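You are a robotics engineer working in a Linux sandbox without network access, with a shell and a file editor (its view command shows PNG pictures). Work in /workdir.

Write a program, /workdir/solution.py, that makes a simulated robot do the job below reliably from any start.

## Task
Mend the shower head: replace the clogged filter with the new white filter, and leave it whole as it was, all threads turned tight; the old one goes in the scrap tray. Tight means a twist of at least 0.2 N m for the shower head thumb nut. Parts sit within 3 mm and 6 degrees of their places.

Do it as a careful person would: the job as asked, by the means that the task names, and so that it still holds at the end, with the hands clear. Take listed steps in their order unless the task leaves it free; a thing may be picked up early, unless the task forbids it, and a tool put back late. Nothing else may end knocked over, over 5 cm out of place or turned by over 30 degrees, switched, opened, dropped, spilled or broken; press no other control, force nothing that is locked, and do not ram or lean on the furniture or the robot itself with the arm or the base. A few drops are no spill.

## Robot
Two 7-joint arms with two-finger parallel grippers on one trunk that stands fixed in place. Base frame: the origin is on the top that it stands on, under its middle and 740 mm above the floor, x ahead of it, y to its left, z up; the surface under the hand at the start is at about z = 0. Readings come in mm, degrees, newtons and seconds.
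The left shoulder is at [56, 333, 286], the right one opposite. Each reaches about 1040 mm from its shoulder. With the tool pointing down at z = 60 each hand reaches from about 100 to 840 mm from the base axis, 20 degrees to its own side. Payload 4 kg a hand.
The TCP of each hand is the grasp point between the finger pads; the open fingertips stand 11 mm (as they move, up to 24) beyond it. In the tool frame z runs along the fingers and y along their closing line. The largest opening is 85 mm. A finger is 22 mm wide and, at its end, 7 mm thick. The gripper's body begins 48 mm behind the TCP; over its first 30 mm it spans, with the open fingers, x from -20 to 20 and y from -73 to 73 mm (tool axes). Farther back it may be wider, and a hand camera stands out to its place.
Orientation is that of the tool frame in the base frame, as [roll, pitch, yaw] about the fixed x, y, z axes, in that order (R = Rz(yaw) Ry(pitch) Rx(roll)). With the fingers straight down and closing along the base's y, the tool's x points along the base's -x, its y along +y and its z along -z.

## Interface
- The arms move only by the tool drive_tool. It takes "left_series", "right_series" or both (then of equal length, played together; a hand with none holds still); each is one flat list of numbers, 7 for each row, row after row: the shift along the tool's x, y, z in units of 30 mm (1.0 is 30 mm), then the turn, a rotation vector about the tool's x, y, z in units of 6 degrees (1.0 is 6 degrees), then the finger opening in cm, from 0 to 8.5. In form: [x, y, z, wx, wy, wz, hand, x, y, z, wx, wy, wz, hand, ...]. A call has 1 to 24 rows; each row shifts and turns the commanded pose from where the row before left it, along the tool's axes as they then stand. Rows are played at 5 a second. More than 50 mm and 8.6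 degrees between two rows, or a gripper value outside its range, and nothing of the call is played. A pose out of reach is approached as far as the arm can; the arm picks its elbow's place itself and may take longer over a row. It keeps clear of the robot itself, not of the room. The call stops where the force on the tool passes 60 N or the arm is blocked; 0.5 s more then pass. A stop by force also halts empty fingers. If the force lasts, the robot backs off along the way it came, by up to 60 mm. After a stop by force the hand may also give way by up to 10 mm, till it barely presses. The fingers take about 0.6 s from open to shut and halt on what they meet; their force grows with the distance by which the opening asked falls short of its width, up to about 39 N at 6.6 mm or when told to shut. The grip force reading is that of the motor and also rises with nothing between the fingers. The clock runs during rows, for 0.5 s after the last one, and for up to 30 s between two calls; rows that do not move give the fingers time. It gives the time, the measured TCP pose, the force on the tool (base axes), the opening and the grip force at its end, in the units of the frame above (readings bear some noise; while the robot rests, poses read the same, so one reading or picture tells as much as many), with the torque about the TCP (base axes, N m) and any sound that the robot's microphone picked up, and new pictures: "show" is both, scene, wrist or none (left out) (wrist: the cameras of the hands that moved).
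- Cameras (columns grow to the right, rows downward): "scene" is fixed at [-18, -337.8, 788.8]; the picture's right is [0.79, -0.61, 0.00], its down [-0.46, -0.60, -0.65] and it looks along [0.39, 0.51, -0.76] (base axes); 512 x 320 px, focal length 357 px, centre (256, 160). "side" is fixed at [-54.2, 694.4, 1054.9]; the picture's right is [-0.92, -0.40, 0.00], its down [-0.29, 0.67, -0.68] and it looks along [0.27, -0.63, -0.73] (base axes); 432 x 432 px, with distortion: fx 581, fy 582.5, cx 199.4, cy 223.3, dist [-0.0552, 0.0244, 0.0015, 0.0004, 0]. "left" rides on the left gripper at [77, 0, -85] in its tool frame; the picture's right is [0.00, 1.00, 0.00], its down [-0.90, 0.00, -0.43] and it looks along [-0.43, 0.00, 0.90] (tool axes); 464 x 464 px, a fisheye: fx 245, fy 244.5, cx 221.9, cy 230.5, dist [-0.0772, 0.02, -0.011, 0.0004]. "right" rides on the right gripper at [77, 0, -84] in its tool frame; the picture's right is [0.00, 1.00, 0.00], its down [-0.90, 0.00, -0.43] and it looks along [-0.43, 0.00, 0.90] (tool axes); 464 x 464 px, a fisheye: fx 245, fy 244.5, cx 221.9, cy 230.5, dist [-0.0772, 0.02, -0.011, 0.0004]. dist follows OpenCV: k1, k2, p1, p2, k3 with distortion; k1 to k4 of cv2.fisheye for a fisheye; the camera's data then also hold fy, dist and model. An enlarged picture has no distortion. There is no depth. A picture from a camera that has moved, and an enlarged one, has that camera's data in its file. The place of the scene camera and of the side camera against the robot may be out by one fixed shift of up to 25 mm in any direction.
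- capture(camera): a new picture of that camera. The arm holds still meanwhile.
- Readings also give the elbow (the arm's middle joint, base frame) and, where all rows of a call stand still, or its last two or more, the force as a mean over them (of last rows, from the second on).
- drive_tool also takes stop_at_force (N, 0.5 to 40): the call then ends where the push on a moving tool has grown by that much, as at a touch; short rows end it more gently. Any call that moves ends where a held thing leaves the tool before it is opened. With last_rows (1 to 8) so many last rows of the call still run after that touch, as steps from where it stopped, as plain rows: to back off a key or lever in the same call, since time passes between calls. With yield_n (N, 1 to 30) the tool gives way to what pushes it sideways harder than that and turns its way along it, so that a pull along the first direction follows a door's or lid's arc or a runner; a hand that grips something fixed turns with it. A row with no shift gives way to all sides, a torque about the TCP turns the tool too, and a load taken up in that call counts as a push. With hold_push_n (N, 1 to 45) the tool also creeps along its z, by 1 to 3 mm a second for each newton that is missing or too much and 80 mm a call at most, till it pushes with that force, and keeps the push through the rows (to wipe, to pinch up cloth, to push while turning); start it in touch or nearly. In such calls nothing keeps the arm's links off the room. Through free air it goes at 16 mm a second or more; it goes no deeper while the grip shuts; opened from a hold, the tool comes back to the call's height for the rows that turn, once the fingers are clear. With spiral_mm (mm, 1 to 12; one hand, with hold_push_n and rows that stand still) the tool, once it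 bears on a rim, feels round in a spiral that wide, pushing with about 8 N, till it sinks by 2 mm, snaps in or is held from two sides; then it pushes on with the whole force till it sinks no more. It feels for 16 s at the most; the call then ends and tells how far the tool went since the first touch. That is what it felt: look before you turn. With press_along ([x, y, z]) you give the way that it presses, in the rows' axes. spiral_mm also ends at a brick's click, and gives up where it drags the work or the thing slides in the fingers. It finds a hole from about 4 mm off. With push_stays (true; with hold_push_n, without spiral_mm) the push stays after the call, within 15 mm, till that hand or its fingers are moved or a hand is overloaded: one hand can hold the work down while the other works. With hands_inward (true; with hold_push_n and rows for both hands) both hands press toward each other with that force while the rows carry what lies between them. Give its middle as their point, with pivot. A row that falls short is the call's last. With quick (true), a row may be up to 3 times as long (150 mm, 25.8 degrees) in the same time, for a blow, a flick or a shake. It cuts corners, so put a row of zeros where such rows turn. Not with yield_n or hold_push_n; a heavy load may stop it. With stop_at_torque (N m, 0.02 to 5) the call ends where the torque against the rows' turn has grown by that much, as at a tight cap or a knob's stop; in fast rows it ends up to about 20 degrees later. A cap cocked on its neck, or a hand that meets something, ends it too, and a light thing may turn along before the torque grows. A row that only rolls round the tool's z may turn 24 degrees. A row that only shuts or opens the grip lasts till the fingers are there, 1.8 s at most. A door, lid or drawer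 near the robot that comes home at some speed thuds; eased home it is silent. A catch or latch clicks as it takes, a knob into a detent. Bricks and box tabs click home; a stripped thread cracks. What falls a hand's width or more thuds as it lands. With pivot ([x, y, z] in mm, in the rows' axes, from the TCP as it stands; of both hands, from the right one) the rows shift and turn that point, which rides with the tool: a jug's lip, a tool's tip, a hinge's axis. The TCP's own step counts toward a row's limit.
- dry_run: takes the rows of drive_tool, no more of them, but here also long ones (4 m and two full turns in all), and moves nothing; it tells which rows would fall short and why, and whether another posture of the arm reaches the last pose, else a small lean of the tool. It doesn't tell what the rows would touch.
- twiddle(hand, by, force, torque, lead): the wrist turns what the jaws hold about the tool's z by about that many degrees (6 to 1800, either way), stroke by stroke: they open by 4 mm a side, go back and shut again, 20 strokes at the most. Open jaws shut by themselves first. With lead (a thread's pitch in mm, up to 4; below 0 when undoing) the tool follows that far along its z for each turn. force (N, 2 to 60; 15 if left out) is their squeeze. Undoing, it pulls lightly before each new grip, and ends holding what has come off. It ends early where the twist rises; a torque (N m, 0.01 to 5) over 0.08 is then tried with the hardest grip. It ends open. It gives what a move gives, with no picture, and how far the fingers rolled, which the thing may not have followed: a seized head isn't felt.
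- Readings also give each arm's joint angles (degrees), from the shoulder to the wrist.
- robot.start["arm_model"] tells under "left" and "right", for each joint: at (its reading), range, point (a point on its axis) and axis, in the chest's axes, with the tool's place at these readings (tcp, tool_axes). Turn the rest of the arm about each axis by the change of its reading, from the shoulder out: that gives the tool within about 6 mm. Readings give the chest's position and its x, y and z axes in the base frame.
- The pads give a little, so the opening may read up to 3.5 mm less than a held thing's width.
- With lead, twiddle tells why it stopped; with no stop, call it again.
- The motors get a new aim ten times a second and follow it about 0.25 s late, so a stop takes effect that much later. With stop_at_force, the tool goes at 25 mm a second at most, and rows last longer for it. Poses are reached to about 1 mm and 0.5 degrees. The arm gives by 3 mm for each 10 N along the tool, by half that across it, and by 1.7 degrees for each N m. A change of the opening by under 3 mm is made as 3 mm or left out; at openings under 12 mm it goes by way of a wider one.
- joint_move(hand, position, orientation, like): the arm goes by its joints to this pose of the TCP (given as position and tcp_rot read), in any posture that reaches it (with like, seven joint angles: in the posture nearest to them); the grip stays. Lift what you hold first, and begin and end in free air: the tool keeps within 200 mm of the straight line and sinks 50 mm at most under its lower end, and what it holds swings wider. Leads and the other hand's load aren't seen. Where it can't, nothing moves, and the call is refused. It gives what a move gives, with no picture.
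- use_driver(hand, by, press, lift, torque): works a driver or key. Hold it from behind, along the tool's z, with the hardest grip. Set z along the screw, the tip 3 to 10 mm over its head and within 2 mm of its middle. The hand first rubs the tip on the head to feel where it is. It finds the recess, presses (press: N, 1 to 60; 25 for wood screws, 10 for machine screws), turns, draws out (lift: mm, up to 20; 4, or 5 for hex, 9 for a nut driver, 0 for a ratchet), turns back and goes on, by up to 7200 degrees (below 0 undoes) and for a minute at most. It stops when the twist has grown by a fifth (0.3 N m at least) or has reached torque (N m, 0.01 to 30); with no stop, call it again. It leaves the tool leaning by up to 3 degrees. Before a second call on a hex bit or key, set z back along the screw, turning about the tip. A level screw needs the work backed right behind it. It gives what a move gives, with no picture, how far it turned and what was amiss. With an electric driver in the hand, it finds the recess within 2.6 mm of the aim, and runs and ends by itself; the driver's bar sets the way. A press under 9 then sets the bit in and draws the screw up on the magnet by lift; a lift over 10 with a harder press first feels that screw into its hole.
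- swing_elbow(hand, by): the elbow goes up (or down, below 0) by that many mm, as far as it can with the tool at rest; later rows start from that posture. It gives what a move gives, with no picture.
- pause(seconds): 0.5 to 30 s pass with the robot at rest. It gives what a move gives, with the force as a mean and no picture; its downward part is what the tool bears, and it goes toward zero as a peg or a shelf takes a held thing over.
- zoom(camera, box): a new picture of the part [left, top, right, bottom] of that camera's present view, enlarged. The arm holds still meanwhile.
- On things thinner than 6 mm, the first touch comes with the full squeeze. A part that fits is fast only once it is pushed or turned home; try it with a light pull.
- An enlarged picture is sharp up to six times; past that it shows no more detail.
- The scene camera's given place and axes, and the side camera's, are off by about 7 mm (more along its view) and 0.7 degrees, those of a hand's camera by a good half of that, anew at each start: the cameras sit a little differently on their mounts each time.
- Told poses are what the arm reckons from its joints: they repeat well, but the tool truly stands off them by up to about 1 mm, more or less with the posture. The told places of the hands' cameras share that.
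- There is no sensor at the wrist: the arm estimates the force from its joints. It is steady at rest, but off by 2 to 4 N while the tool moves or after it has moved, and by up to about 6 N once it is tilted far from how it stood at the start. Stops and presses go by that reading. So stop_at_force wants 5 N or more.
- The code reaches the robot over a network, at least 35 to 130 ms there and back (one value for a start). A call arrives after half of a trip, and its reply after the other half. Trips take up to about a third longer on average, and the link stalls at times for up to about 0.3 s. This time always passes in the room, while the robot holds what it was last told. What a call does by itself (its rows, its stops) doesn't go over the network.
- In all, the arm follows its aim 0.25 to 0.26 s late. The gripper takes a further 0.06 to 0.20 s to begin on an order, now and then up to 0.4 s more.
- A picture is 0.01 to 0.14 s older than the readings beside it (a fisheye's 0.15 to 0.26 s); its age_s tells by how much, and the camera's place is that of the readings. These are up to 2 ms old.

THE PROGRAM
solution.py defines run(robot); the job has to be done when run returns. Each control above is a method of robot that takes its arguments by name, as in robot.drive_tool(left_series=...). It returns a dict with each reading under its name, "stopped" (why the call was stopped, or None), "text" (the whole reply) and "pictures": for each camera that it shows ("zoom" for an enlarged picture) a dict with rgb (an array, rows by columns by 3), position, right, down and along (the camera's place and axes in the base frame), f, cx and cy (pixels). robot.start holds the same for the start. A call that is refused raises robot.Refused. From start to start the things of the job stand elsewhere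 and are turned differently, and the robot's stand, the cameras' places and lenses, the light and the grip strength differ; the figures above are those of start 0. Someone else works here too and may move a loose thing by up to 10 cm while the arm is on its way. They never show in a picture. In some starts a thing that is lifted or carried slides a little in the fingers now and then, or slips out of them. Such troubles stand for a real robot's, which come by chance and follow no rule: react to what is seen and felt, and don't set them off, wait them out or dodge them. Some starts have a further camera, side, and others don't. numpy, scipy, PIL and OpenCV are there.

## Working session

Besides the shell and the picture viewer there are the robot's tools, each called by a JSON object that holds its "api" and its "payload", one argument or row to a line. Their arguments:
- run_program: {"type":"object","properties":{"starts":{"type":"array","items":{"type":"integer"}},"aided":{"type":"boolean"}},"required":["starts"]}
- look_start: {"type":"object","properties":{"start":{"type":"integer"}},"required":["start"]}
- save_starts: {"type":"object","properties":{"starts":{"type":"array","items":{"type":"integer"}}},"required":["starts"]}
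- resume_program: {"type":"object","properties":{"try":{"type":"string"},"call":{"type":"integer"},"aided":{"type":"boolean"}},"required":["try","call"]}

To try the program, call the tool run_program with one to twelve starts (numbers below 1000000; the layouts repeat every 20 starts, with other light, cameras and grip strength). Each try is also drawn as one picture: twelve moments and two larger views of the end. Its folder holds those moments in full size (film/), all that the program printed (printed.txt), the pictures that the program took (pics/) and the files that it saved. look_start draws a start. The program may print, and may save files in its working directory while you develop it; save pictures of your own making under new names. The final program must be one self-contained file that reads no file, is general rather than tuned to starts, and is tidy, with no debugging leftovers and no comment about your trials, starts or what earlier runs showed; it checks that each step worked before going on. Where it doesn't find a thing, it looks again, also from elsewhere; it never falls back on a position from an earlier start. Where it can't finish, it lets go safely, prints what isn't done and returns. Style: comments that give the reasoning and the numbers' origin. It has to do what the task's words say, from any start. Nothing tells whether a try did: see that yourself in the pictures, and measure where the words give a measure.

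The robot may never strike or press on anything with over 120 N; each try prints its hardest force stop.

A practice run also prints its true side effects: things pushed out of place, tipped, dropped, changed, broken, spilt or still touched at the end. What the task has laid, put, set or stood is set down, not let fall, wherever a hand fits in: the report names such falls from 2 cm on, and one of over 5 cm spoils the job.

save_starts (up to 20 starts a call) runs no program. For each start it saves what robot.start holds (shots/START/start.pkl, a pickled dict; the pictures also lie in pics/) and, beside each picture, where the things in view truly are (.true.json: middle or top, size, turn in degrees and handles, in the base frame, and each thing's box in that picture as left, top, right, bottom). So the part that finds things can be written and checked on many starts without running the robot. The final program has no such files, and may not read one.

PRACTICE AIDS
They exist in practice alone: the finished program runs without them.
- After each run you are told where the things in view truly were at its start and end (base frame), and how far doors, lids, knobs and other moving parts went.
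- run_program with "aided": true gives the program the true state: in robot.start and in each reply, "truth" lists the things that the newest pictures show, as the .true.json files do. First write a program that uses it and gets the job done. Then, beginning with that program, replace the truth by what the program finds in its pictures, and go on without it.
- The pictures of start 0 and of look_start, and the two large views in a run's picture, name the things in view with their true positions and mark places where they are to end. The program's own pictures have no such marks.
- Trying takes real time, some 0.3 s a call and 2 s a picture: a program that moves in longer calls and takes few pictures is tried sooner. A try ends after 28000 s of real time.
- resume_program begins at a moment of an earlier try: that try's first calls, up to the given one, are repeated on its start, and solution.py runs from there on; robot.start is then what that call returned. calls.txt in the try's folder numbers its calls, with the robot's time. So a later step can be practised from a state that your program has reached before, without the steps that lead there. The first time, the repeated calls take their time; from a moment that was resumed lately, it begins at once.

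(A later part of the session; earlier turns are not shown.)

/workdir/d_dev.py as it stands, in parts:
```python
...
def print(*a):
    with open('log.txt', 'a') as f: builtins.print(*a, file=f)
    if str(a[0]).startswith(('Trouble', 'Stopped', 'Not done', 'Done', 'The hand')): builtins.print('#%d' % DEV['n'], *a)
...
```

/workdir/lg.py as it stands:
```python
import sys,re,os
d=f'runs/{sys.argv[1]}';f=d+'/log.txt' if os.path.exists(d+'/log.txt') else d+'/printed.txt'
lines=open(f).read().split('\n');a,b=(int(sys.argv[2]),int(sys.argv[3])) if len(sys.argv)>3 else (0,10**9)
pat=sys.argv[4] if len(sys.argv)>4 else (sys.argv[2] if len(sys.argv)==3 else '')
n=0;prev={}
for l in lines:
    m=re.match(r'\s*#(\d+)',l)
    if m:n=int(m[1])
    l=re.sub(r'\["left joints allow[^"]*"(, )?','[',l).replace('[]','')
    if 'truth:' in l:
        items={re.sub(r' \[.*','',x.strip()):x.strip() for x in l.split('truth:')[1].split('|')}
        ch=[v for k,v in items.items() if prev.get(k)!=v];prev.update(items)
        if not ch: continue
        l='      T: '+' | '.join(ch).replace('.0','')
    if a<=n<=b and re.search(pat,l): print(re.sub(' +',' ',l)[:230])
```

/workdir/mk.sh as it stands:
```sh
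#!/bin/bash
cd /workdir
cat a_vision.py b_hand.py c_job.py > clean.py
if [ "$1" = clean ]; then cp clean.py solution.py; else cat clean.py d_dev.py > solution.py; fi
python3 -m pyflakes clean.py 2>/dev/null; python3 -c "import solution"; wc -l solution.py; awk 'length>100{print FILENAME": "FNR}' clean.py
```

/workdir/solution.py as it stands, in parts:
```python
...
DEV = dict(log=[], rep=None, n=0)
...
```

{"api": "run_program", "payload": {
  "starts": [67,68,69,70,71,72],
  "aided": true
}}

```text
start 67: the program ran to its end; ended at 708 s after 474 calls; force stops 0; side effects: none; picture: runs/032_start67/film.png
truly, at the start (base frame, mm): white filter middle [415.0, -55.0, 15.0], turned -5.0 degrees; spray face middle [330.0, 160.0, 81.0], turned -90.0 degrees; shower head thumb nut middle [330.0, 160.0, 108.0], turned -90.0 degrees; scrap tray top [310.0, -120.0, 13.0], turned -90.0 degrees; shower head leaflet middle [647.0, 213.0, 133.0], turned -90.0 degrees; shower head body middle [330.0, 160.0, 61.0], turned -90.0 degrees; shower head parts board middle [360.0, 160.0, 13.0], turned -90.0 degrees; scrap tray middle [310.0, -120.0, 20.0], turned -90.0 degrees
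truly, at the end (base frame, mm): white filter middle [331.0, 159.0, 67.0], turned -6.0 degrees; spray face middle [330.0, 159.0, 81.0], turned -89.0 degrees; shower head thumb nut middle [330.0, 160.0, 108.0], turned -4.0 degrees; clogged filter middle [311.0, -121.0, 19.0], turned -88.0 degrees; scrap tray top [310.0, -120.0, 13.0], turned -90.0 degrees; shower head body middle [330.0, 160.0, 61.0], turned -93.0 degrees; shower head parts board middle [360.0, 160.0, 13.0], turned -90.0 degrees; scrap tray middle [310.0, -120.0, 20.0], turned -90.0 degrees; shower head leaflet middle [647.0, 213.0, 133.0], turned -90.0 degrees
#474 Done: the white filter is in, the nut is tight and the clogged filter is in the tray.

start 68: the program ran to its end; ended at 673 s after 458 calls; force stops 0; side effects: none; picture: runs/032_start68/film.png
truly, at the start (base frame, mm): white filter middle [421.0, -9.0, 15.0], turned 148.0 degrees; spray face middle [330.0, 160.0, 81.0], turned -90.0 degrees; shower head thumb nut middle [330.0, 160.0, 108.0], turned -90.0 degrees; scrap tray top [310.0, -120.0, 13.0], turned -90.0 degrees; scrap tray middle [310.0, -120.0, 20.0], turned -90.0 degrees; shower head leaflet middle [637.0, 160.0, 133.0], turned -90.0 degrees; shower head body middle [330.0, 160.0, 61.0], turned -90.0 degrees; shower head parts board middle [360.0, 160.0, 13.0], turned -90.0 degrees
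truly, at the end (base frame, mm): white filter middle [331.0, 160.0, 67.0], turned 147.0 degrees; spray face middle [330.0, 160.0, 81.0], turned -88.0 degrees; shower head thumb nut middle [330.0, 160.0, 108.0], turned 76.0 degrees; clogged filter middle [312.0, -119.0, 19.0], turned -88.0 degrees; scrap tray top [310.0, -120.0, 13.0], turned -90.0 degrees; shower head body middle [330.0, 160.0, 61.0], turned -93.0 degrees; shower head parts board middle [360.0, 160.0, 13.0], turned -90.0 degrees; scrap tray middle [310.0, -120.0, 20.0], turned -90.0 degrees; shower head leaflet middle [637.0, 160.0, 133.0], turned -90.0 degrees
#458 Done: the white filter is in, the nut is tight and the clogged filter is in the tray.

start 69: the program ran to its end; ended at 703 s after 473 calls; force stops 0; side effects: none; picture: runs/032_start69/film.png
truly, at the start (base frame, mm): white filter middle [399.0, -68.0, 15.0], turned -29.0 degrees; spray face middle [280.0, 110.0, 81.0], turned -90.0 degrees; shower head thumb nut middle [280.0, 110.0, 108.0], turned -90.0 degrees; scrap tray top [260.0, -170.0, 13.0], turned -90.0 degrees; shower head body middle [280.0, 110.0, 61.0], turned -90.0 degrees; shower head leaflet middle [593.0, 62.0, 133.0], turned -90.0 degrees; shower head parts board middle [310.0, 110.0, 13.0], turned -90.0 degrees; scrap tray middle [260.0, -170.0, 20.0], turned -90.0 degrees
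truly, at the end (base frame, mm): white filter middle [280.0, 109.0, 67.0], turned -30.0 degrees; spray face middle [280.0, 109.0, 81.0], turned -92.0 degrees; shower head thumb nut middle [280.0, 110.0, 108.0], turned -7.0 degrees; clogged filter middle [260.0, -169.0, 19.0], turned -97.0 degrees; scrap tray top [260.0, -170.0, 13.0], turned -90.0 degrees; shower head body middle [280.0, 110.0, 61.0], turned -93.0 degrees; shower head parts board middle [310.0, 110.0, 13.0], turned -90.0 degrees; scrap tray middle [260.0, -170.0, 20.0], turned -90.0 degrees; shower head leaflet middle [593.0, 62.0, 133.0], turned -90.0 degrees
#473 Done: the white filter is in, the nut is tight and the clogged filter is in the tray.

start 70: the program ran to its end; ended at 675 s after 472 calls; force stops 0; side effects: none; picture: runs/032_start70/film.png
truly, at the start (base frame, mm): white filter middle [450.0, 42.0, 15.0], turned -34.0 degrees; spray face middle [330.0, 210.0, 81.0], turned -90.0 degrees; shower head thumb nut middle [330.0, 210.0, 108.0], turned -90.0 degrees; scrap tray top [310.0, -70.0, 13.0], turned -90.0 degrees; scrap tray middle [310.0, -70.0, 20.0], turned -90.0 degrees; shower head body middle [330.0, 210.0, 61.0], turned -90.0 degrees; shower head parts board middle [360.0, 210.0, 13.0], turned -90.0 degrees; shower head leaflet middle [637.0, 210.0, 133.0], turned -90.0 degrees
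truly, at the end (base frame, mm): white filter middle [330.0, 211.0, 67.0], turned -43.0 degrees; spray face middle [329.0, 210.0, 81.0], turned -90.0 degrees; shower head thumb nut middle [330.0, 210.0, 108.0], turned 1.0 degrees; clogged filter middle [312.0, -69.0, 19.0], turned -90.0 degrees; scrap tray top [310.0, -70.0, 13.0], turned -90.0 degrees; shower head body middle [330.0, 210.0, 61.0], turned -94.0 degrees; shower head parts board middle [360.0, 210.0, 13.0], turned -90.0 degrees; scrap tray middle [310.0, -70.0, 20.0], turned -90.0 degrees; shower head leaflet middle [637.0, 210.0, 133.0], turned -90.0 degrees
#472 Done: the white filter is in, the nut is tight and the clogged filter is in the tray.

start 71: the program ran to its end; ended at 738 s after 487 calls; force stops 0; side effects: none; picture: runs/032_start71/film.png
truly, at the start (base frame, mm): white filter middle [416.0, -36.0, 15.0], turned -64.0 degrees; spray face middle [330.0, 110.0, 81.0], turned -90.0 degrees; shower head thumb nut middle [330.0, 110.0, 108.0], turned -90.0 degrees; scrap tray top [310.0, -170.0, 13.0], turned -90.0 degrees; scrap tray middle [310.0, -170.0, 20.0], turned -90.0 degrees; shower head body middle [330.0, 110.0, 61.0], turned -90.0 degrees; shower head parts board middle [360.0, 110.0, 13.0], turned -90.0 degrees; shower head leaflet middle [637.0, 110.0, 133.0], turned -90.0 degrees
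truly, at the end (base frame, mm): white filter middle [330.0, 111.0, 67.0], turned -65.0 degrees; spray face middle [330.0, 110.0, 81.0], turned -90.0 degrees; shower head thumb nut middle [330.0, 109.0, 108.0], turned 0.0 degrees; clogged filter middle [310.0, -171.0, 19.0], turned -93.0 degrees; scrap tray top [310.0, -170.0, 13.0], turned -90.0 degrees; shower head body middle [330.0, 110.0, 61.0], turned -94.0 degrees; shower head parts board middle [360.0, 110.0, 13.0], turned -90.0 degrees; scrap tray middle [310.0, -170.0, 20.0], turned -90.0 degrees; shower head leaflet middle [637.0, 110.0, 133.0], turned -90.0 degrees
#104 Trouble with the thumb nut: stopped in row 3 (left hand): the held thing left the tool; the commanded pose is now the measured one
#487 Done: the white filter is in, the nut is tight and the clogged filter is in the tray.

start 72: the program ran to its end; ended at 698 s after 465 calls; force stops 0; side effects: none; picture: runs/032_start72/film.png
truly, at the start (base frame, mm): white filter middle [401.0, -64.0, 15.0], turned -36.0 degrees; spray face middle [330.0, 160.0, 81.0], turned -90.0 degrees; shower head thumb nut middle [330.0, 160.0, 108.0], turned -90.0 degrees; scrap tray top [310.0, -120.0, 13.0], turned -90.0 degrees; shower head body middle [330.0, 160.0, 61.0], turned -90.0 degrees; shower head parts board middle [360.0, 160.0, 13.0], turned -90.0 degrees; shower head leaflet middle [646.0, 135.0, 133.0], turned -89.0 degrees; scrap tray middle [310.0, -120.0, 20.0], turned -90.0 degrees
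truly, at the end (base frame, mm): white filter middle [330.0, 160.0, 67.0], turned -38.0 degrees; spray face middle [330.0, 159.0, 81.0], turned -91.0 degrees; shower head thumb nut middle [330.0, 159.0, 108.0], turned -3.0 degrees; clogged filter middle [311.0, -119.0, 19.0], turned -89.0 degrees; scrap tray top [310.0, -120.0, 13.0], turned -90.0 degrees; shower head body middle [330.0, 159.0, 61.0], turned -93.0 degrees; shower head parts board middle [360.0, 160.0, 13.0], turned -90.0 degrees; scrap tray middle [310.0, -120.0, 20.0], turned -90.0 degrees; shower head leaflet middle [646.0, 135.0, 133.0], turned -89.0 degrees
#465 Done: the white filter is in, the nut is tight and the clogged filter is in the tray.
```

```bash
cd /workdir && python3 audit.py 032; python3 - <<'EOF'
import glob,re,collections
for f in sorted(glob.glob('runs/032_*/log.txt')):
    sec=None;out=collections.defaultdict(list)
    for l in open(f):
        if l.startswith('====='): sec=l[6:].split(' call')[0]
        m=re.search(r'(\w+)>shut_on .* yaw (-?\d+) w ([\d.]+)',l)
        if m and 'nut' in sec: out[sec[:4]].append(m[1][0]+m[3]+'@'+m[2])
    print(f[5:17],'\n    '.join(' '.join(v) for v in out.values()))
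EOF
python3 lg.py 032_start68 400 460 'twiddle|tighten|bears|fasten|T:' | cut -c1-200
```

```text
032_start67 bore 0.52 F stack>press 22 twiddle ['365.0'] nbt 7 []
032_start68 bore 0.33 F stack>press 25 twiddle ['596.0'] nbt 9 [(428, 'bring>fasten', ' STOP stopped in row 11 (left hand): the torque grew by the ')]
032_start69 bore 0.64 F stack>press 27 twiddle ['375.0'] nbt 7 []
032_start70 bore 0.32 F stack>press 24 twiddle ['364.0'] nbt 2 []
032_start71 bore 0.34 F stack>press 21 twiddle ['365.0'] nbt 4 []
032_start72 bore 0.37 F stack>press 25 twiddle ['364.0'] nbt 6 []
filter 128 low [0.76 0.76 0.76 0.77 0.78 0.78 0.78 0.79 0.79 0.79 0.79 0.8 ] n<.4 2 max of those 0.12
thumb nut 208 low [0.76 0.77 0.77 0.77 0.77 0.78 0.78 0.79 0.79 0.79 0.79 0.79] n<.4 1 max of those 0.12
spray face 66 low [0.78 0.78 0.78 0.79 0.8  0.8  0.81 0.82 0.82 0.82 0.82 0.82] n<.4 0 max of those 
swirl wheel 66 low [0.67 0.68 0.68 0.69 0.7  0.72 0.73 0.74 0.74 0.75 0.75 0.75] n<.4 0 max of those 
flow limiter 66 low [0.7  0.7  0.74 0.76 0.77 0.77 0.78 0.79 0.8  0.81 0.81 0.81] n<.4 0 max of those 
plate 48 low [0.51 0.56 0.58 0.58 0.59 0.59 0.6  0.6  0.61 0.64 0.64 0.65] n<.4 0 max of those 
tip 30 low [0.86 0.88 0.9  0.9  0.92 0.94 0.94 0.96 0.96 0.96 0.96 0.98] n<.4 0 max of those 
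032_start67/ f27.0@0 t24.7@-22 t24.7@-135 t24.7@-135 t24.7@-135 t25.1@-135 t25.1@-135 t25.1@-135 t25.1@-135 t24.7@-135 t25.1@-135 t25.1@-135
    f24.7@0 t25.1@90 t25.1@90 t24.7@90 t25.1@90 t25.1@90 t25.1@90 t25.1@90 t27.0@30 t25.8@30 b25.1@18
032_start68/ f26.8@0 t24.8@-22 t24.8@-135 t24.8@-135 t25.2@-135 t25.2@-135 t25.2@-135 t25.2@-135 t25.2@-135 t24.8@-135 t25.2@-135 t25.2@-135
    f24.8@-0 t24.8@90 t24.8@90 t24.8@90 t24.8@90 t25.2@90 t25.2@90 t26.8@30 t26.8@30
032_start69/ f26.8@0 t24.9@-22 t24.9@-135 t24.9@-135 t24.9@-135 t24.9@-135 t24.9@-135 t24.9@-135 t24.9@-135 t24.9@-135 t24.9@-135 t24.9@-135
    f24.9@0 t25.3@90 t25.3@90 t24.9@90 t24.9@90 t24.9@90 t24.9@90 t24.9@90 t26.8@30 t26.4@30
032_start70/ f26.9@0 t24.8@-22 t25.3@-135 t24.8@-135 t24.8@-135 t24.8@-135 t24.8@-135 t24.8@-135 t24.8@-135 t24.8@-135 t24.8@-135 t24.8@-135
    f24.8@0 t24.8@90 t24.8@90 t24.8@90 t24.8@90 t24.8@90 t24.8@90 t24.8@90 t26.9@30 t25.3@30
032_start71/ f26.8@0 t24.8@-22 t24.8@-135 t24.8@-135 t24.8@-135 t24.8@-135 t24.8@-135 t24.8@-135 t24.8@-135 t24.8@-135 t24.8@-135 t24.8@-135 f24.8@-0
    f24.8@-0 t24.8@90 t24.8@90 t24.8@90 t24.8@90 t24.8@90 t24.8@90 t24.8@90 t26.8@30 t25.2@30 b25.2@22
032_start72/ f26.9@0 t24.7@-22 t24.7@-135 t24.7@-135 t24.7@-135 t24.7@-135 t24.7@-135 t24.7@-135 t24.7@-135 t24.7@-135 t24.7@-135 t24.7@-135
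    f24.7@0 t24.7@90 t24.7@90 t24.7@90 t24.7@90 t24.7@90 t24.7@90 t24.7@90 t26.9@30 t25.7@30 b25.2@22
 #407 t528 bring>fasten at [330.1, 161.1, 134.8] aim [329.8 160.6 131.6] yaw 90 w 24.8 g 38 F [-1.3, -1.8, 9.9] Mz 0.04 
 #408 t531 bring>fasten at [330.1, 160.3, 133.8] aim [329.8 160.6 130.2] yaw -135 w 24.8 g 39 F [-1.9, 0.3, 10.6] Mz 0.15 
 T: flow limiter [330, 160] z[73, 84] tilt0 | spray face [330, 160] z[61, 101] tilt0 | thumb nut [330, 160] z[108, 122] tilt0
 #410 t536 fasten>take_nut at [329.7, 159.8, 133.2] aim [329.7 159.6 132.9] yaw 90 w 36.0 g 0 F [0.5, -1.1, 1.3] Mz -0.02 
 #412 t541 bring>fasten at [330.2, 159.8, 132.3] aim [329.7 159.6 131.5] yaw -135 w 24.8 g 38 F [0.8, 1.1, 4.5] Mz 0.18 
 T: white filter [331, 159] z[61, 73] tilt0 | flow limiter [329, 159] z[73, 84] tilt0 | spray face [330, 159] z[61, 101] tilt0 | thumb nut [330, 159] z[107, 121] tilt0 | body [330, 159] z[9, 112] tilt
 #414 t545 fasten>take_nut at [330.1, 159.5, 132.3] aim [329.7 159.6 132.2] yaw 90 w 36.0 g 0 F [0.5, -1.3, 2.0] Mz 0.32 
 #416 t550 bring>fasten at [330.0, 160.0, 131.4] aim [329.7 159.6 130.8] yaw -135 w 24.8 g 39 F [0.8, 0.4, 3.4] Mz -0.01 
 T: white filter [331, 160] z[61, 73] tilt1 | flow limiter [330, 159] z[73, 84] tilt1 | spray face [330, 160] z[61, 101] tilt1 | thumb nut [330, 159] z[106, 120] tilt0 | body [330, 160] z[9, 112] tilt
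 #418 t554 fasten>take_nut at [329.6, 159.8, 131.6] aim [329.7 159.6 131.6] yaw 90 w 36.0 g 0 F [0.9, -0.5, 1.1] Mz 0.15 
 #420 t559 bring>fasten at [330.3, 159.8, 130.7] aim [329.7 159.6 130.2] yaw -135 w 24.8 g 39 F [-0.1, -0.1, 2.0] Mz 0.16 
 T: white filter [331, 159] z[61, 73] tilt0 | flow limiter [330, 159] z[73, 84] tilt0 | spray face [330, 159] z[61, 101] tilt0 | thumb nut [330, 159] z[105, 120] tilt0 | body [330, 159] z[9, 112] tilt
 #422 t563 fasten>take_nut at [329.8, 159.4, 130.7] aim [329.7 159.6 130.4] yaw 90 w 36.0 g 0 F [-0.8, -0.8, 1.7] Mz 0.04 
 #424 t568 bring>fasten at [330.1, 159.8, 130.2] aim [329.7 159.6 129. ] yaw -135 w 24.8 g 39 F [0.9, 0.7, 1.6] Mz 0.01 
 T: white filter [330, 159] z[61, 73] tilt0 | flow limiter [329, 159] z[73, 84] tilt0 | thumb nut [330, 159] z[105, 119] tilt0
 #426 t572 fasten>take_nut at [329.3, 159.2, 130.4] aim [329.7 159.6 129.9] yaw 90 w 36.0 g 0 F [-0.1, -1.1, 1.7] Mz -0.14 
 #428 t579 bring>fasten at [330.2, 159.5, 129.6] aim [329.7 159.6 128.5] yaw -135 w 25.2 g 39 F [0.3, -0.3, 1.1] Mz 0.19 STOP stopped in row 11 (left hand): the torque grew by the amount asked; the co
 T: white filter [330, 159] z[61, 73] tilt1 | flow limiter [329, 159] z[73, 84] tilt1 | spray face [330, 159] z[61, 101] tilt1 | thumb nut [330, 159] z[104, 118] tilt1 | body [330, 159] z[9, 112] tilt
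 #430 t583 fasten>take_nut at [329.9, 159.4, 129.3] aim [329.7 159.6 129.3] yaw 90 w 36.0 g 0 F [-0.1, -0.8, 1.8] Mz 0.08 
 #432 t588 bring>fasten at [330.9, 160.1, 128.7] aim [329.7 159.6 127.9] yaw -135 w 24.8 g 38 F [-0.1, 0.3, 2.2] Mz 0.01 
 T: white filter [331, 160] z[61, 73] tilt0 | flow limiter [330, 160] z[73, 84] tilt0 | spray face [330, 160] z[61, 101] tilt0 | thumb nut [330, 160] z[103, 117] tilt0 | body [330, 160] z[9, 112] tilt
 #434 t591 tighten>take_nut at [329.3, 160.0, 127.4] aim [329.7 159.6 127.4] yaw 30 w 36.0 g 0 F [0.6, -0.2, 0.6] Mz 0.08 
 #436 t638 fasten>tighten at [329.7, 160.6, 125.3] aim [329.7 159.6 127.4] yaw -172 w 40.0 g 0 F [0.8, -1.1, 0.5] Mz -0.01 STOP the twist at the wrist rose to the torque asked for ['fingers rolled: 59
 #437 t641 bears_twist>take_nut at [329.7, 159.7, 127.4] aim [329.7 159.6 127.4] yaw 30 w 36.0 g 0 F [0.2, 0.0, 0.7] Mz 0.04 
 #439 t644 tighten>bears_twist at [329.4, 160.2, 127.4] aim [329.7 159.6 127.4] yaw 22 w 26.8 g 38 F [0.6, 0.4, 1.4] Mz 0.21 
 #440 t645 tighten>bears_twist at [329.7, 160.1, 127.2] aim [329.7 159.6 127.4] yaw 20 w 26.5 g 39 F [0.0, -0.1, 1.0] Mz 0.10 
 #441 t646 tighten>bears_twist at [329.7, 160.2, 127.2] aim [329.7 159.6 127.4] yaw 18 w 26.5 g 39 F [0.5, -0.3, 0.5] Mz 0.08 
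 #442 t647 tighten>bears_twist at [329.6, 160.2, 127.2] aim [329.7 159.6 127.4] yaw 16 w 26.0 g 38 F [0.3, 0.2, 1.5] Mz 0.00 
 #443 t648 tighten>bears_twist at [329.7, 160.3, 127.2] aim [329.7 159.6 127.4] yaw 14 w 25.5 g 38 F [1.2, 0.1, 0.8] Mz -0.01 
 #444 t650 tighten>bears_twist at [329.6, 160.1, 127.2] aim [329.7 159.6 127.4] yaw 12 w 25.2 g 38 F [0.3, 0.0, 0.0] Mz 0.06 
 #445 t651 tighten>bears_twist at [329.7, 159.9, 127.2] aim [329.7 159.6 127.4] yaw 10 w 25.2 g 38 F [0.9, -1.3, 0.1] Mz 0.06 
 #446 t652 tighten>bears_twist at [329.9, 159.9, 127.2] aim [329.7 159.6 127.4] yaw 8 w 24.8 g 39 F [1.6, -1.9, 1.0] Mz 0.41 
 #447 t654 tighten>bears_twist at [329.9, 159.9, 127.2] aim [329.7 159.6 127.4] yaw 8 w 36.0 g 0 F [1.1, -1.2, 0.8] Mz 0.08 
 #448 t654 tighten>release at [329.9, 159.9, 127.2] aim [329.7 159.6 127.4] yaw 8 w 39.2 g 0 F [1.1, -1.2, 0.8] Mz 0.09 
 #449 t656 tighten>release at [329.9, 160.0, 175.2] aim [329.7 159.6 175. ] yaw 8 w 39.2 g 0 F [0.7, -1.0, 0.8] Mz 0.06 
 T: thumb nut [330, 160] z[101, 115] tilt0
```

```bash
cd /workdir && ./mk.sh clean && cp solution.py final_v2.py && grep -c "DEV\|truth" solution.py; diff final_v1.py final_v2.py
```

```text
1222 solution.py
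0
561d560
< NUT_YAWS = (-150.0, 90.0)   # the wrist's free range over the head
563c562,563
< STROKE = PITCH * 240 / 360  # the nut's way in one such stroke
---
> NUT_YAWS = (-135.0, 90.0)   # five of the nut's eight flats; the wrist is free that far
> STROKE = PITCH * 225 / 360  # the nut's way in one such stroke
895c895
<             # Turns of 30 degrees keep the wheel's vanes and the nut's flats as they were.
---
>             # Turns of 30 degrees keep the jaws on two of the wheel's twelve vanes.
1123a1124,1129
>     def leave_corners(self):
>         """A nut that is gripped on its corners may snap round, so shift by half a flat."""
>         hand = self.hand
>         if hand.width > NUT.width - 1:   # across its flats it is 2 mm narrower
>             self.take_nut(self.held_top()[2] - NUT.height, hand.yaw - np.copysign(22.5, hand.yaw))
> 
1131a1138
>             self.leave_corners()
1155a1163
>             self.leave_corners()
```

{"api": "run_program", "payload": {
  "starts": [1012,1013,1014,1015,1016,1017,1018,1019,1020,1021,1022,1023],
  "aided": false
}}

```text
start 1012: the program ran to its end; ended at 671 s after 458 calls; force stops 0; side effects: none; picture: runs/033_start1012/film.png
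truly, at the start (base frame, mm): white filter middle [401.0, -64.0, 15.0], turned -36.0 degrees; spray face middle [330.0, 160.0, 81.0], turned -90.0 degrees; shower head thumb nut middle [330.0, 160.0, 108.0], turned -90.0 degrees; scrap tray top [310.0, -120.0, 13.0], turned -90.0 degrees; scrap tray middle [310.0, -120.0, 20.0], turned -90.0 degrees; shower head leaflet middle [646.0, 135.0, 133.0], turned -89.0 degrees; shower head body middle [330.0, 160.0, 61.0], turned -90.0 degrees; shower head parts board middle [360.0, 160.0, 13.0], turned -90.0 degrees
truly, at the end (base frame, mm): white filter middle [330.0, 160.0, 67.0], turned -36.0 degrees; spray face middle [330.0, 160.0, 81.0], turned -90.0 degrees; shower head thumb nut middle [330.0, 160.0, 108.0], turned 0.0 degrees; clogged filter middle [312.0, -120.0, 19.0], turned -76.0 degrees; scrap tray top [310.0, -120.0, 13.0], turned -90.0 degrees; shower head body middle [330.0, 160.0, 61.0], turned -93.0 degrees; shower head parts board middle [360.0, 160.0, 13.0], turned -90.0 degrees; scrap tray middle [310.0, -120.0, 20.0], turned -90.0 degrees; shower head leaflet middle [646.0, 135.0, 133.0], turned -89.0 degrees
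Done: the white filter is in, the nut is tight and the clogged filter is in the tray.

start 1013: the program ran to its end; ended at 685 s after 471 calls; force stops 0; side effects: none; picture: runs/033_start1013/film.png
truly, at the start (base frame, mm): white filter middle [338.0, -10.0, 15.0], turned 123.0 degrees; spray face middle [330.0, 160.0, 81.0], turned -90.0 degrees; shower head thumb nut middle [330.0, 160.0, 108.0], turned -90.0 degrees; scrap tray top [310.0, -120.0, 13.0], turned -90.0 degrees; scrap tray middle [310.0, -120.0, 20.0], turned -90.0 degrees; shower head body middle [330.0, 160.0, 61.0], turned -90.0 degrees; shower head leaflet middle [642.0, 122.0, 133.0], turned -89.0 degrees; shower head parts board middle [360.0, 160.0, 13.0], turned -90.0 degrees
truly, at the end (base frame, mm): white filter middle [330.0, 160.0, 67.0], turned 63.0 degrees; spray face middle [330.0, 160.0, 81.0], turned -86.0 degrees; shower head thumb nut middle [330.0, 160.0, 108.0], turned 0.0 degrees; clogged filter middle [311.0, -120.0, 19.0], turned -89.0 degrees; scrap tray top [310.0, -120.0, 13.0], turned -90.0 degrees; shower head body middle [330.0, 160.0, 61.0], turned -94.0 degrees; shower head parts board middle [360.0, 160.0, 13.0], turned -90.0 degrees; scrap tray middle [310.0, -120.0, 20.0], turned -90.0 degrees; shower head leaflet middle [642.0, 122.0, 133.0], turned -89.0 degrees
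Done: the white filter is in, the nut is tight and the clogged filter is in the tray.

start 1014: the program ran to its end; ended at 719 s after 477 calls; force stops 0; side effects: none; picture: runs/033_start1014/film.png
truly, at the start (base frame, mm): white filter middle [307.0, -82.0, 15.0], turned -26.0 degrees; spray face middle [280.0, 110.0, 81.0], turned -90.0 degrees; shower head thumb nut middle [280.0, 110.0, 108.0], turned -90.0 degrees; scrap tray top [260.0, -170.0, 13.0], turned -90.0 degrees; shower head body middle [280.0, 110.0, 61.0], turned -90.0 degrees; shower head leaflet middle [594.0, 145.0, 133.0], turned -91.0 degrees; scrap tray middle [260.0, -170.0, 20.0], turned -90.0 degrees; shower head parts board middle [310.0, 110.0, 13.0], turned -90.0 degrees
truly, at the end (base frame, mm): white filter middle [280.0, 110.0, 67.0], turned -79.0 degrees; spray face middle [279.0, 110.0, 81.0], turned -87.0 degrees; shower head thumb nut middle [280.0, 110.0, 108.0], turned 2.0 degrees; clogged filter middle [261.0, -170.0, 19.0], turned -83.0 degrees; scrap tray top [260.0, -170.0, 13.0], turned -90.0 degrees; shower head body middle [280.0, 110.0, 61.0], turned -93.0 degrees; shower head parts board middle [310.0, 110.0, 13.0], turned -90.0 degrees; scrap tray middle [260.0, -170.0, 20.0], turned -90.0 degrees; shower head leaflet middle [594.0, 145.0, 133.0], turned -91.0 degrees
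Trouble with the swirl wheel: it has been moved
Done: the white filter is in, the nut is tight and the clogged filter is in the tray.

start 1015: the program ran to its end; ended at 682 s after 466 calls; force stops 0; side effects: none; picture: runs/033_start1015/film.png
truly, at the start (base frame, mm): white filter middle [403.0, -73.0, 15.0], turned -73.0 degrees; spray face middle [330.0, 110.0, 81.0], turned -90.0 degrees; shower head thumb nut middle [330.0, 110.0, 108.0], turned -90.0 degrees; scrap tray top [310.0, -170.0, 13.0], turned -90.0 degrees; scrap tray middle [310.0, -170.0, 20.0], turned -90.0 degrees; shower head leaflet middle [637.0, 110.0, 133.0], turned -90.0 degrees; shower head body middle [330.0, 110.0, 61.0], turned -90.0 degrees; shower head parts board middle [360.0, 110.0, 13.0], turned -90.0 degrees
truly, at the end (base frame, mm): white filter middle [330.0, 110.0, 67.0], turned -74.0 degrees; spray face middle [330.0, 109.0, 81.0], turned -91.0 degrees; shower head thumb nut middle [330.0, 110.0, 108.0], turned -2.0 degrees; clogged filter middle [311.0, -171.0, 19.0], turned -75.0 degrees; scrap tray top [310.0, -170.0, 13.0], turned -90.0 degrees; shower head body middle [330.0, 110.0, 61.0], turned -93.0 degrees; shower head parts board middle [360.0, 110.0, 13.0], turned -90.0 degrees; scrap tray middle [310.0, -170.0, 20.0], turned -90.0 degrees; shower head leaflet middle [637.0, 110.0, 133.0], turned -90.0 degrees
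Done: the white filter is in, the nut is tight and the clogged filter is in the tray.

start 1016: the program ran to its end; ended at 729 s after 476 calls; force stops 0; side effects: none; picture: runs/033_start1016/film.png
truly, at the start (base frame, mm): white filter middle [465.0, 0.0, 15.0], turned 61.0 degrees; spray face middle [330.0, 160.0, 81.0], turned -90.0 degrees; shower head thumb nut middle [330.0, 160.0, 108.0], turned -90.0 degrees; scrap tray top [310.0, -120.0, 13.0], turned -90.0 degrees; shower head leaflet middle [637.0, 160.0, 133.0], turned -90.0 degrees; scrap tray middle [310.0, -120.0, 20.0], turned -90.0 degrees; shower head body middle [330.0, 160.0, 61.0], turned -90.0 degrees; shower head parts board middle [360.0, 160.0, 13.0], turned -90.0 degrees
truly, at the end (base frame, mm): white filter middle [330.0, 159.0, 67.0], turned 61.0 degrees; spray face middle [330.0, 159.0, 81.0], turned -85.0 degrees; shower head thumb nut middle [330.0, 160.0, 108.0], turned -144.0 degrees; clogged filter middle [312.0, -118.0, 19.0], turned -75.0 degrees; scrap tray top [310.0, -120.0, 13.0], turned -90.0 degrees; shower head body middle [330.0, 160.0, 61.0], turned -93.0 degrees; shower head parts board middle [360.0, 160.0, 13.0], turned -90.0 degrees; scrap tray middle [310.0, -120.0, 20.0], turned -90.0 degrees; shower head leaflet middle [637.0, 160.0, 133.0], turned -90.0 degrees
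Trouble with the thumb nut: it is not in the fingers
Done: the white filter is in, the nut is tight and the clogged filter is in the tray.

start 1017: the program ran to its end; ended at 766 s after 501 calls; force stops 0; side effects: none; picture: runs/033_start1017/film.png
truly, at the start (base frame, mm): white filter middle [428.0, -5.0, 15.0], turned 177.0 degrees; spray face middle [330.0, 160.0, 81.0], turned -90.0 degrees; shower head thumb nut middle [330.0, 160.0, 108.0], turned -90.0 degrees; scrap tray top [310.0, -120.0, 13.0], turned -90.0 degrees; shower head body middle [330.0, 160.0, 61.0], turned -90.0 degrees; scrap tray middle [310.0, -120.0, 20.0], turned -90.0 degrees; shower head parts board middle [360.0, 160.0, 13.0], turned -90.0 degrees; shower head leaflet middle [645.0, 141.0, 133.0], turned -90.0 degrees
truly, at the end (base frame, mm): white filter middle [329.0, 160.0, 67.0], turned 177.0 degrees; spray face middle [330.0, 160.0, 81.0], turned -88.0 degrees; shower head thumb nut middle [330.0, 160.0, 108.0], turned 1.0 degrees; clogged filter middle [311.0, -119.0, 19.0], turned -85.0 degrees; scrap tray top [310.0, -120.0, 13.0], turned -90.0 degrees; shower head body middle [330.0, 160.0, 61.0], turned -93.0 degrees; shower head parts board middle [360.0, 160.0, 13.0], turned -90.0 degrees; scrap tray middle [310.0, -120.0, 20.0], turned -90.0 degrees; shower head leaflet middle [645.0, 141.0, 133.0], turned -90.0 degrees
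Trouble with the spray face: it has been moved
Done: the white filter is in, the nut is tight and the clogged filter is in the tray.

start 1018: the program ran to its end; ended at 777 s after 531 calls; force stops 0; side effects: none; picture: runs/033_start1018/film.png
truly, at the start (base frame, mm): white filter middle [270.0, -72.0, 15.0], turned -13.0 degrees; spray face middle [280.0, 110.0, 81.0], turned -90.0 degrees; shower head thumb nut middle [280.0, 110.0, 108.0], turned -90.0 degrees; scrap tray top [260.0, -170.0, 13.0], turned -90.0 degrees; shower head body middle [280.0, 110.0, 61.0], turned -90.0 degrees; scrap tray middle [260.0, -170.0, 20.0], turned -90.0 degrees; shower head parts board middle [310.0, 110.0, 13.0], turned -90.0 degrees; shower head leaflet middle [587.0, 110.0, 133.0], turned -90.0 degrees
truly, at the end (base frame, mm): white filter middle [280.0, 110.0, 67.0], turned 66.0 degrees; spray face middle [280.0, 109.0, 81.0], turned -95.0 degrees; shower head thumb nut middle [280.0, 110.0, 108.0], turned -14.0 degrees; clogged filter middle [262.0, -171.0, 19.0], turned -88.0 degrees; scrap tray top [260.0, -170.0, 13.0], turned -90.0 degrees; shower head body middle [280.0, 110.0, 61.0], turned -93.0 degrees; shower head parts board middle [310.0, 110.0, 13.0], turned -90.0 degrees; scrap tray middle [260.0, -170.0, 20.0], turned -90.0 degrees; shower head leaflet middle [587.0, 110.0, 133.0], turned -90.0 degrees
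Trouble with the white filter: it is not down on its seat
Done: the white filter is in, the nut is tight and the clogged filter is in the tray.

start 1019: the program ran to its end; ended at 715 s after 462 calls; force stops 0; side effects: none; picture: runs/033_start1019/film.png
truly, at the start (base frame, mm): white filter middle [320.0, 68.0, 15.0], turned 65.0 degrees; spray face middle [330.0, 260.0, 81.0], turned -90.0 degrees; shower head thumb nut middle [330.0, 260.0, 108.0], turned -90.0 degrees; scrap tray top [310.0, -20.0, 13.0], turned -90.0 degrees; scrap tray middle [310.0, -20.0, 20.0], turned -90.0 degrees; shower head body middle [330.0, 260.0, 61.0], turned -90.0 degrees; shower head parts board middle [360.0, 260.0, 13.0], turned -90.0 degrees; shower head leaflet middle [637.0, 260.0, 133.0], turned -90.0 degrees
truly, at the end (base frame, mm): white filter middle [330.0, 261.0, 67.0], turned 155.0 degrees; spray face middle [330.0, 261.0, 81.0], turned -89.0 degrees; shower head thumb nut middle [330.0, 260.0, 108.0], turned 0.0 degrees; clogged filter middle [309.0, -20.0, 19.0], turned -88.0 degrees; scrap tray top [310.0, -20.0, 13.0], turned -90.0 degrees; shower head body middle [330.0, 260.0, 61.0], turned -93.0 degrees; shower head parts board middle [360.0, 260.0, 13.0], turned -90.0 degrees; scrap tray middle [310.0, -20.0, 20.0], turned -90.0 degrees; shower head leaflet middle [637.0, 260.0, 133.0], turned -90.0 degrees
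Done: the white filter is in, the nut is tight and the clogged filter is in the tray.

start 1020: the program ran to its end; ended at 810 s after 536 calls; force stops 0; side effects: none; picture: runs/033_start1020/film.png
truly, at the start (base frame, mm): white filter middle [459.0, -40.0, 15.0], turned -8.0 degrees; spray face middle [330.0, 110.0, 81.0], turned -90.0 degrees; shower head thumb nut middle [330.0, 110.0, 108.0], turned -90.0 degrees; scrap tray top [310.0, -170.0, 13.0], turned -90.0 degrees; shower head body middle [330.0, 110.0, 61.0], turned -90.0 degrees; scrap tray middle [310.0, -170.0, 20.0], turned -90.0 degrees; shower head parts board middle [360.0, 110.0, 13.0], turned -90.0 degrees; shower head leaflet middle [637.0, 110.0, 133.0], turned -90.0 degrees
truly, at the end (base frame, mm): white filter middle [330.0, 109.0, 67.0], turned -7.0 degrees; spray face middle [330.0, 109.0, 81.0], turned -89.0 degrees; shower head thumb nut middle [330.0, 110.0, 108.0], turned 179.0 degrees; clogged filter middle [311.0, -171.0, 19.0], turned -77.0 degrees; scrap tray top [310.0, -170.0, 13.0], turned -90.0 degrees; shower head body middle [330.0, 110.0, 61.0], turned -93.0 degrees; shower head parts board middle [360.0, 110.0, 13.0], turned -90.0 degrees; scrap tray middle [310.0, -170.0, 20.0], turned -90.0 degrees; shower head leaflet middle [637.0, 110.0, 133.0], turned -90.0 degrees
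Trouble with the thumb nut: stopped in row 5 (left hand): the held thing left the tool; the commanded pose is now the measured one
Done: the white filter is in, the nut is tight and the clogged filter is in the tray.

start 1021: the program ran to its end; ended at 851 s after 572 calls; force stops 0; side effects: none; picture: runs/033_start1021/film.png
truly, at the start (base frame, mm): white filter middle [433.0, -13.0, 15.0], turned 17.0 degrees; spray face middle [330.0, 210.0, 81.0], turned -90.0 degrees; shower head thumb nut middle [330.0, 210.0, 108.0], turned -90.0 degrees; scrap tray top [310.0, -70.0, 13.0], turned -90.0 degrees; scrap tray middle [310.0, -70.0, 20.0], turned -90.0 degrees; shower head leaflet middle [645.0, 253.0, 133.0], turned -89.0 degrees; shower head body middle [330.0, 210.0, 61.0], turned -90.0 degrees; shower head parts board middle [360.0, 210.0, 13.0], turned -90.0 degrees
truly, at the end (base frame, mm): white filter middle [330.0, 209.0, 67.0], turned 16.0 degrees; spray face middle [330.0, 209.0, 81.0], turned -88.0 degrees; shower head thumb nut middle [330.0, 210.0, 108.0], turned 29.0 degrees; clogged filter middle [311.0, -70.0, 19.0], turned -89.0 degrees; scrap tray top [310.0, -70.0, 13.0], turned -90.0 degrees; shower head body middle [330.0, 210.0, 61.0], turned -93.0 degrees; shower head parts board middle [360.0, 210.0, 13.0], turned -90.0 degrees; scrap tray middle [310.0, -70.0, 20.0], turned -90.0 degrees; shower head leaflet middle [645.0, 253.0, 133.0], turned -89.0 degrees
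Trouble with the thumb nut: stopped in row 5 (left hand): the held thing left the tool; the commanded pose is now the measured one
Trouble with the thumb nut: stopped in row 11 (left hand): the held thing left the tool; the commanded pose is now the measured one
Done: the white filter is in, the nut is tight and the clogged filter is in the tray.

start 1022: the program ran to its end; ended at 961 s after 613 calls; force stops 0; side effects: none; picture: runs/033_start1022/film.png
truly, at the start (base frame, mm): white filter middle [400.0, -111.0, 15.0], turned -39.0 degrees; spray face middle [330.0, 110.0, 81.0], turned -90.0 degrees; shower head thumb nut middle [330.0, 110.0, 108.0], turned -90.0 degrees; scrap tray top [310.0, -170.0, 13.0], turned -90.0 degrees; shower head body middle [330.0, 110.0, 61.0], turned -90.0 degrees; scrap tray middle [310.0, -170.0, 20.0], turned -90.0 degrees; shower head parts board middle [360.0, 110.0, 13.0], turned -90.0 degrees; shower head leaflet middle [639.0, 123.0, 133.0], turned -91.0 degrees
truly, at the end (base frame, mm): white filter middle [330.0, 110.0, 67.0], turned -37.0 degrees; spray face middle [330.0, 110.0, 81.0], turned -91.0 degrees; shower head thumb nut middle [330.0, 110.0, 108.0], turned -89.0 degrees; clogged filter middle [311.0, -171.0, 19.0], turned -87.0 degrees; scrap tray top [310.0, -170.0, 13.0], turned -90.0 degrees; shower head body middle [330.0, 110.0, 61.0], turned -93.0 degrees; shower head parts board middle [360.0, 110.0, 13.0], turned -90.0 degrees; scrap tray middle [310.0, -170.0, 20.0], turned -90.0 degrees; shower head leaflet middle [639.0, 123.0, 133.0], turned -91.0 degrees
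Trouble with the thumb nut: stopped in row 5 (left hand): the held thing left the tool; the commanded pose is now the measured one
Trouble with the thumb nut: stopped in row 4 (left hand): the held thing left the tool; the commanded pose is now the measured one
Trouble with the thumb nut: stopped in row 5 (left hand): the held thing left the tool; the commanded pose is now the measured one
Done: the white filter is in, the nut is tight and the clogged filter is in the tray.

start 1023: the program ran to its end; ended at 672 s after 467 calls; force stops 0; side effects: none; picture: runs/033_start1023/film.png
truly, at the start (base frame, mm): white filter middle [347.0, -28.0, 15.0], turned 96.0 degrees; spray face middle [330.0, 160.0, 81.0], turned -90.0 degrees; shower head thumb nut middle [330.0, 160.0, 108.0], turned -90.0 degrees; scrap tray top [310.0, -120.0, 13.0], turned -90.0 degrees; scrap tray middle [310.0, -120.0, 20.0], turned -90.0 degrees; shower head leaflet middle [637.0, 160.0, 133.0], turned -90.0 degrees; shower head body middle [330.0, 160.0, 61.0], turned -90.0 degrees; shower head parts board middle [360.0, 160.0, 13.0], turned -90.0 degrees
truly, at the end (base frame, mm): white filter middle [329.0, 160.0, 67.0], turned 176.0 degrees; spray face middle [330.0, 160.0, 81.0], turned -93.0 degrees; shower head thumb nut middle [330.0, 161.0, 108.0], turned -2.0 degrees; clogged filter middle [311.0, -120.0, 19.0], turned -80.0 degrees; scrap tray top [310.0, -120.0, 13.0], turned -90.0 degrees; shower head body middle [330.0, 161.0, 61.0], turned -93.0 degrees; shower head parts board middle [360.0, 160.0, 13.0], turned -90.0 degrees; scrap tray middle [310.0, -120.0, 20.0], turned -90.0 degrees; shower head leaflet middle [637.0,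 160.0, 133.0], turned -90.0 degrees
Done: the white filter is in, the nut is tight and the clogged filter is in the tray.
```

```bash
cd /workdir && cat > mont.py <<'EOF'
import sys,glob,re
from PIL import Image,ImageDraw
run,a,b=sys.argv[1],int(sys.argv[2]),int(sys.argv[3])
calls=[l.split() for l in open(f'runs/{run}/calls.txt')]
pc=[(int(c[0]),float(c[1])) for c in calls if c[3] in('zoom','capture')]
fs=sorted(glob.glob(f'runs/{run}/pics/*.png'),key=lambda f:int(re.search(r'/(\d+)_\w+\.png',f)[1]))
fs=[f for f in fs if not re.search(r'/000_',f)]
assert len(fs)==len(pc),(len(fs),len(pc))
sel=[(f,c) for f,c in zip(fs,pc) if a<=c[0]<=b]
n=8;s=180
W=Image.new('RGB',(n*s,s*((len(sel)+n-1)//n)))
for k,(f,c) in enumerate(sel):
    im=Image.open(f).convert('RGB').resize((s,s));ImageDraw.Draw(im).text((2,2),'#%d %.0fs'%c,fill=(255,255,0));W.paste(im,(s*(k%n),s*(k//n)))
W.save('/tmp/m.png');print(len(sel))
EOF
grep -n joint_move runs/033_start1022/calls.txt | tr '\n' ';'; python3 mont.py 033_start1022 70 260
```

```text
3:3 14.1 s joint_move;22:22 37.5 s joint_move;26:26 40.3 s joint_move;400:400 529.0 s joint_move;408:408 544.5 s joint_move;463:463 656.7 s joint_move;486:486 689.8 s joint_move;494:494 705.3 s joint_move;608:608 953.0 s joint_move;58
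```

View /tmp/m.png

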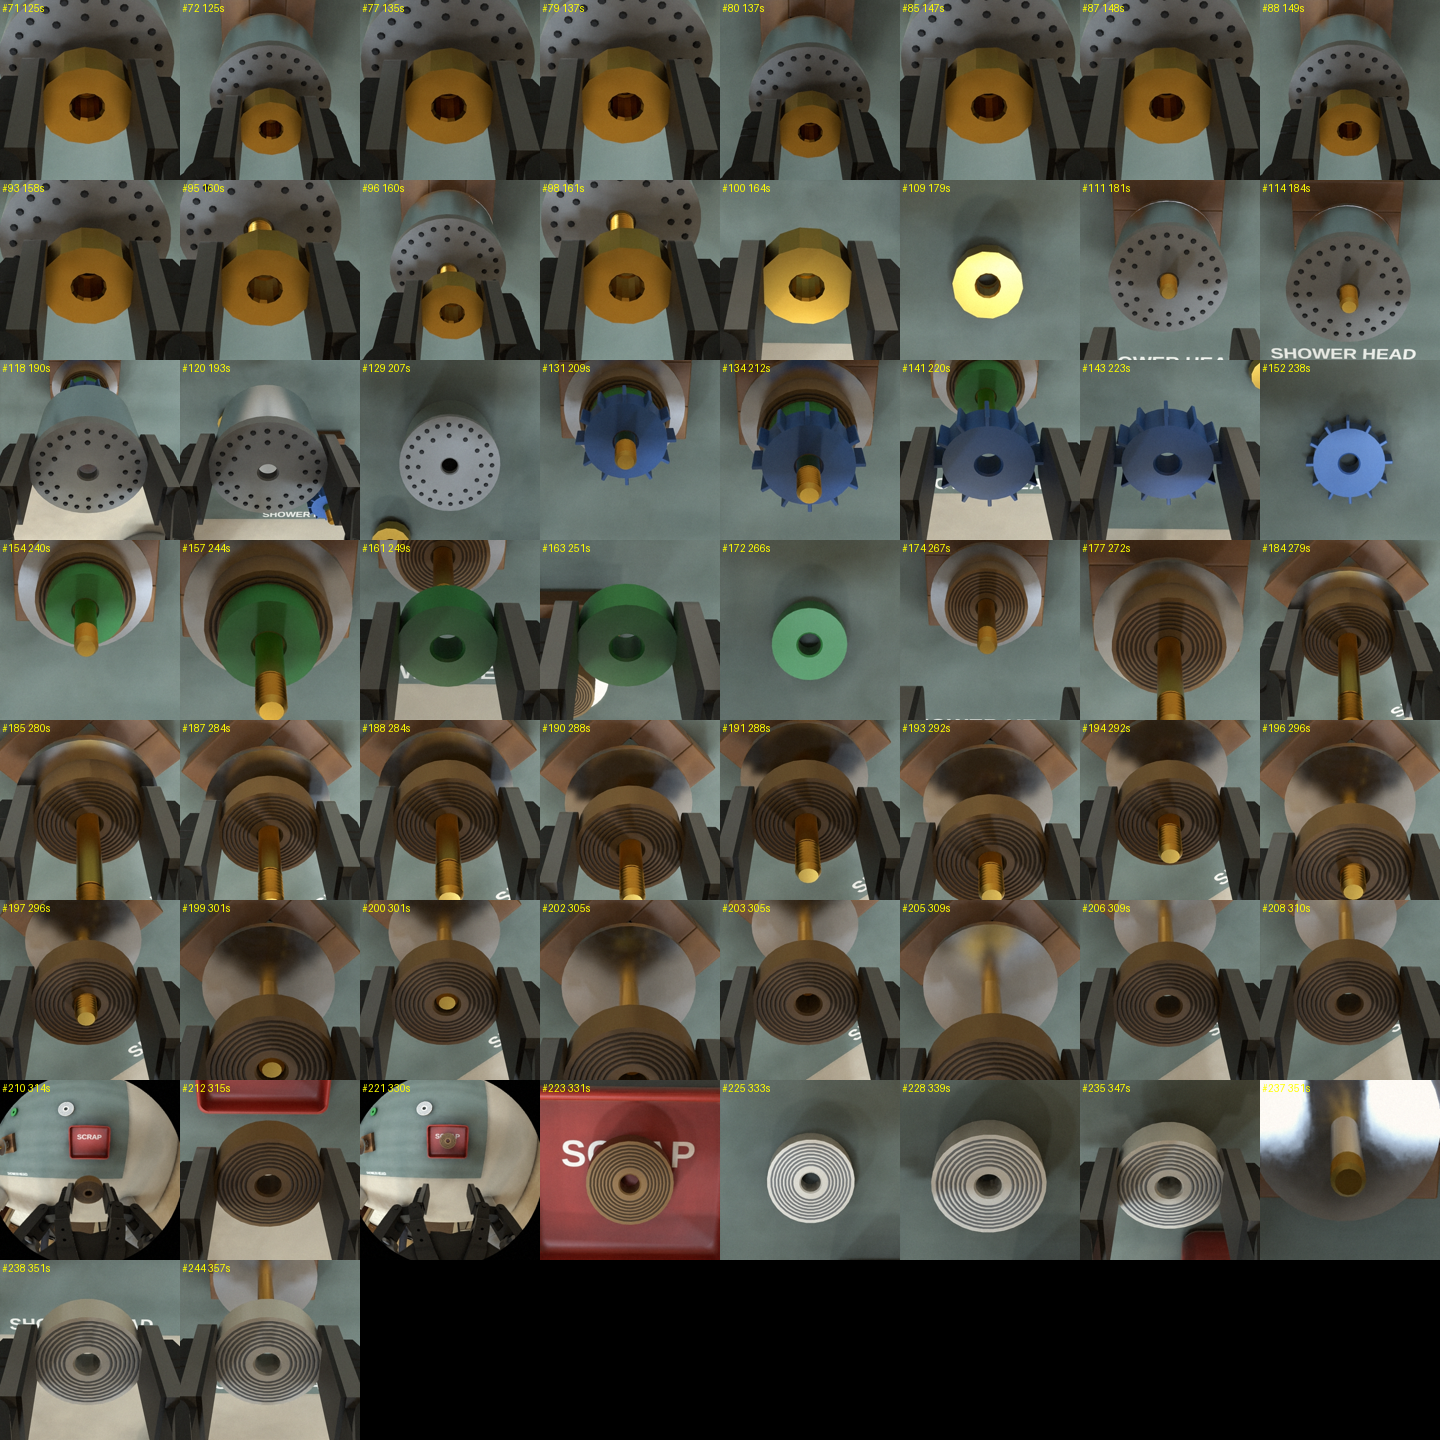

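```bash
cd /workdir && python3 mont.py 033_start1022 380 540; sed -n '384,402p;452,465p;476,488p' runs/033_start1022/calls.txt | tr '\n' ';'
```

```text
46
384 505.8 s zoom;385 507.4 s drive_tool;386 507.5 s zoom;387 508.7 s drive_tool;388 513.8 s drive_tool;389 513.9 s zoom;390 515.9 s drive_tool;391 516.8 s drive_tool;392 517.8 s drive_tool;393 519.1 s drive_tool;394 520.3 s drive_tool;395 520.3 s zoom;396 521.7 s drive_tool;397 523.1 s drive_tool;398 524.3 s drive_tool;399 526.0 s drive_tool;400 529.0 s joint_move;401 531.6 s drive_tool;402 531.6 s zoom;452 630.7 s drive_tool;453 630.8 s zoom;454 632.2 s zoom;455 637.2 s drive_tool;456 638.3 s drive_tool;457 644.6 s drive_tool;458 646.0 s drive_tool;459 647.2 s drive_tool;460 648.5 s drive_tool;461 649.9 s drive_tool;462 651.8 s drive_tool;463 656.7 s joint_move;464 659.5 s drive_tool;465 659.5 s zoom;476 677.5 s drive_tool;477 678.4 s drive_tool;478 679.4 s drive_tool;479 680.7 s drive_tool;480 681.9 s drive_tool;481 681.9 s zoom;482 683.4 s drive_tool;483 684.5 s drive_tool;484 685.5 s drive_tool;485 687.4 s drive_tool;486 689.8 s joint_move;487 692.6 s drive_tool;488 692.6 s zoom;
```

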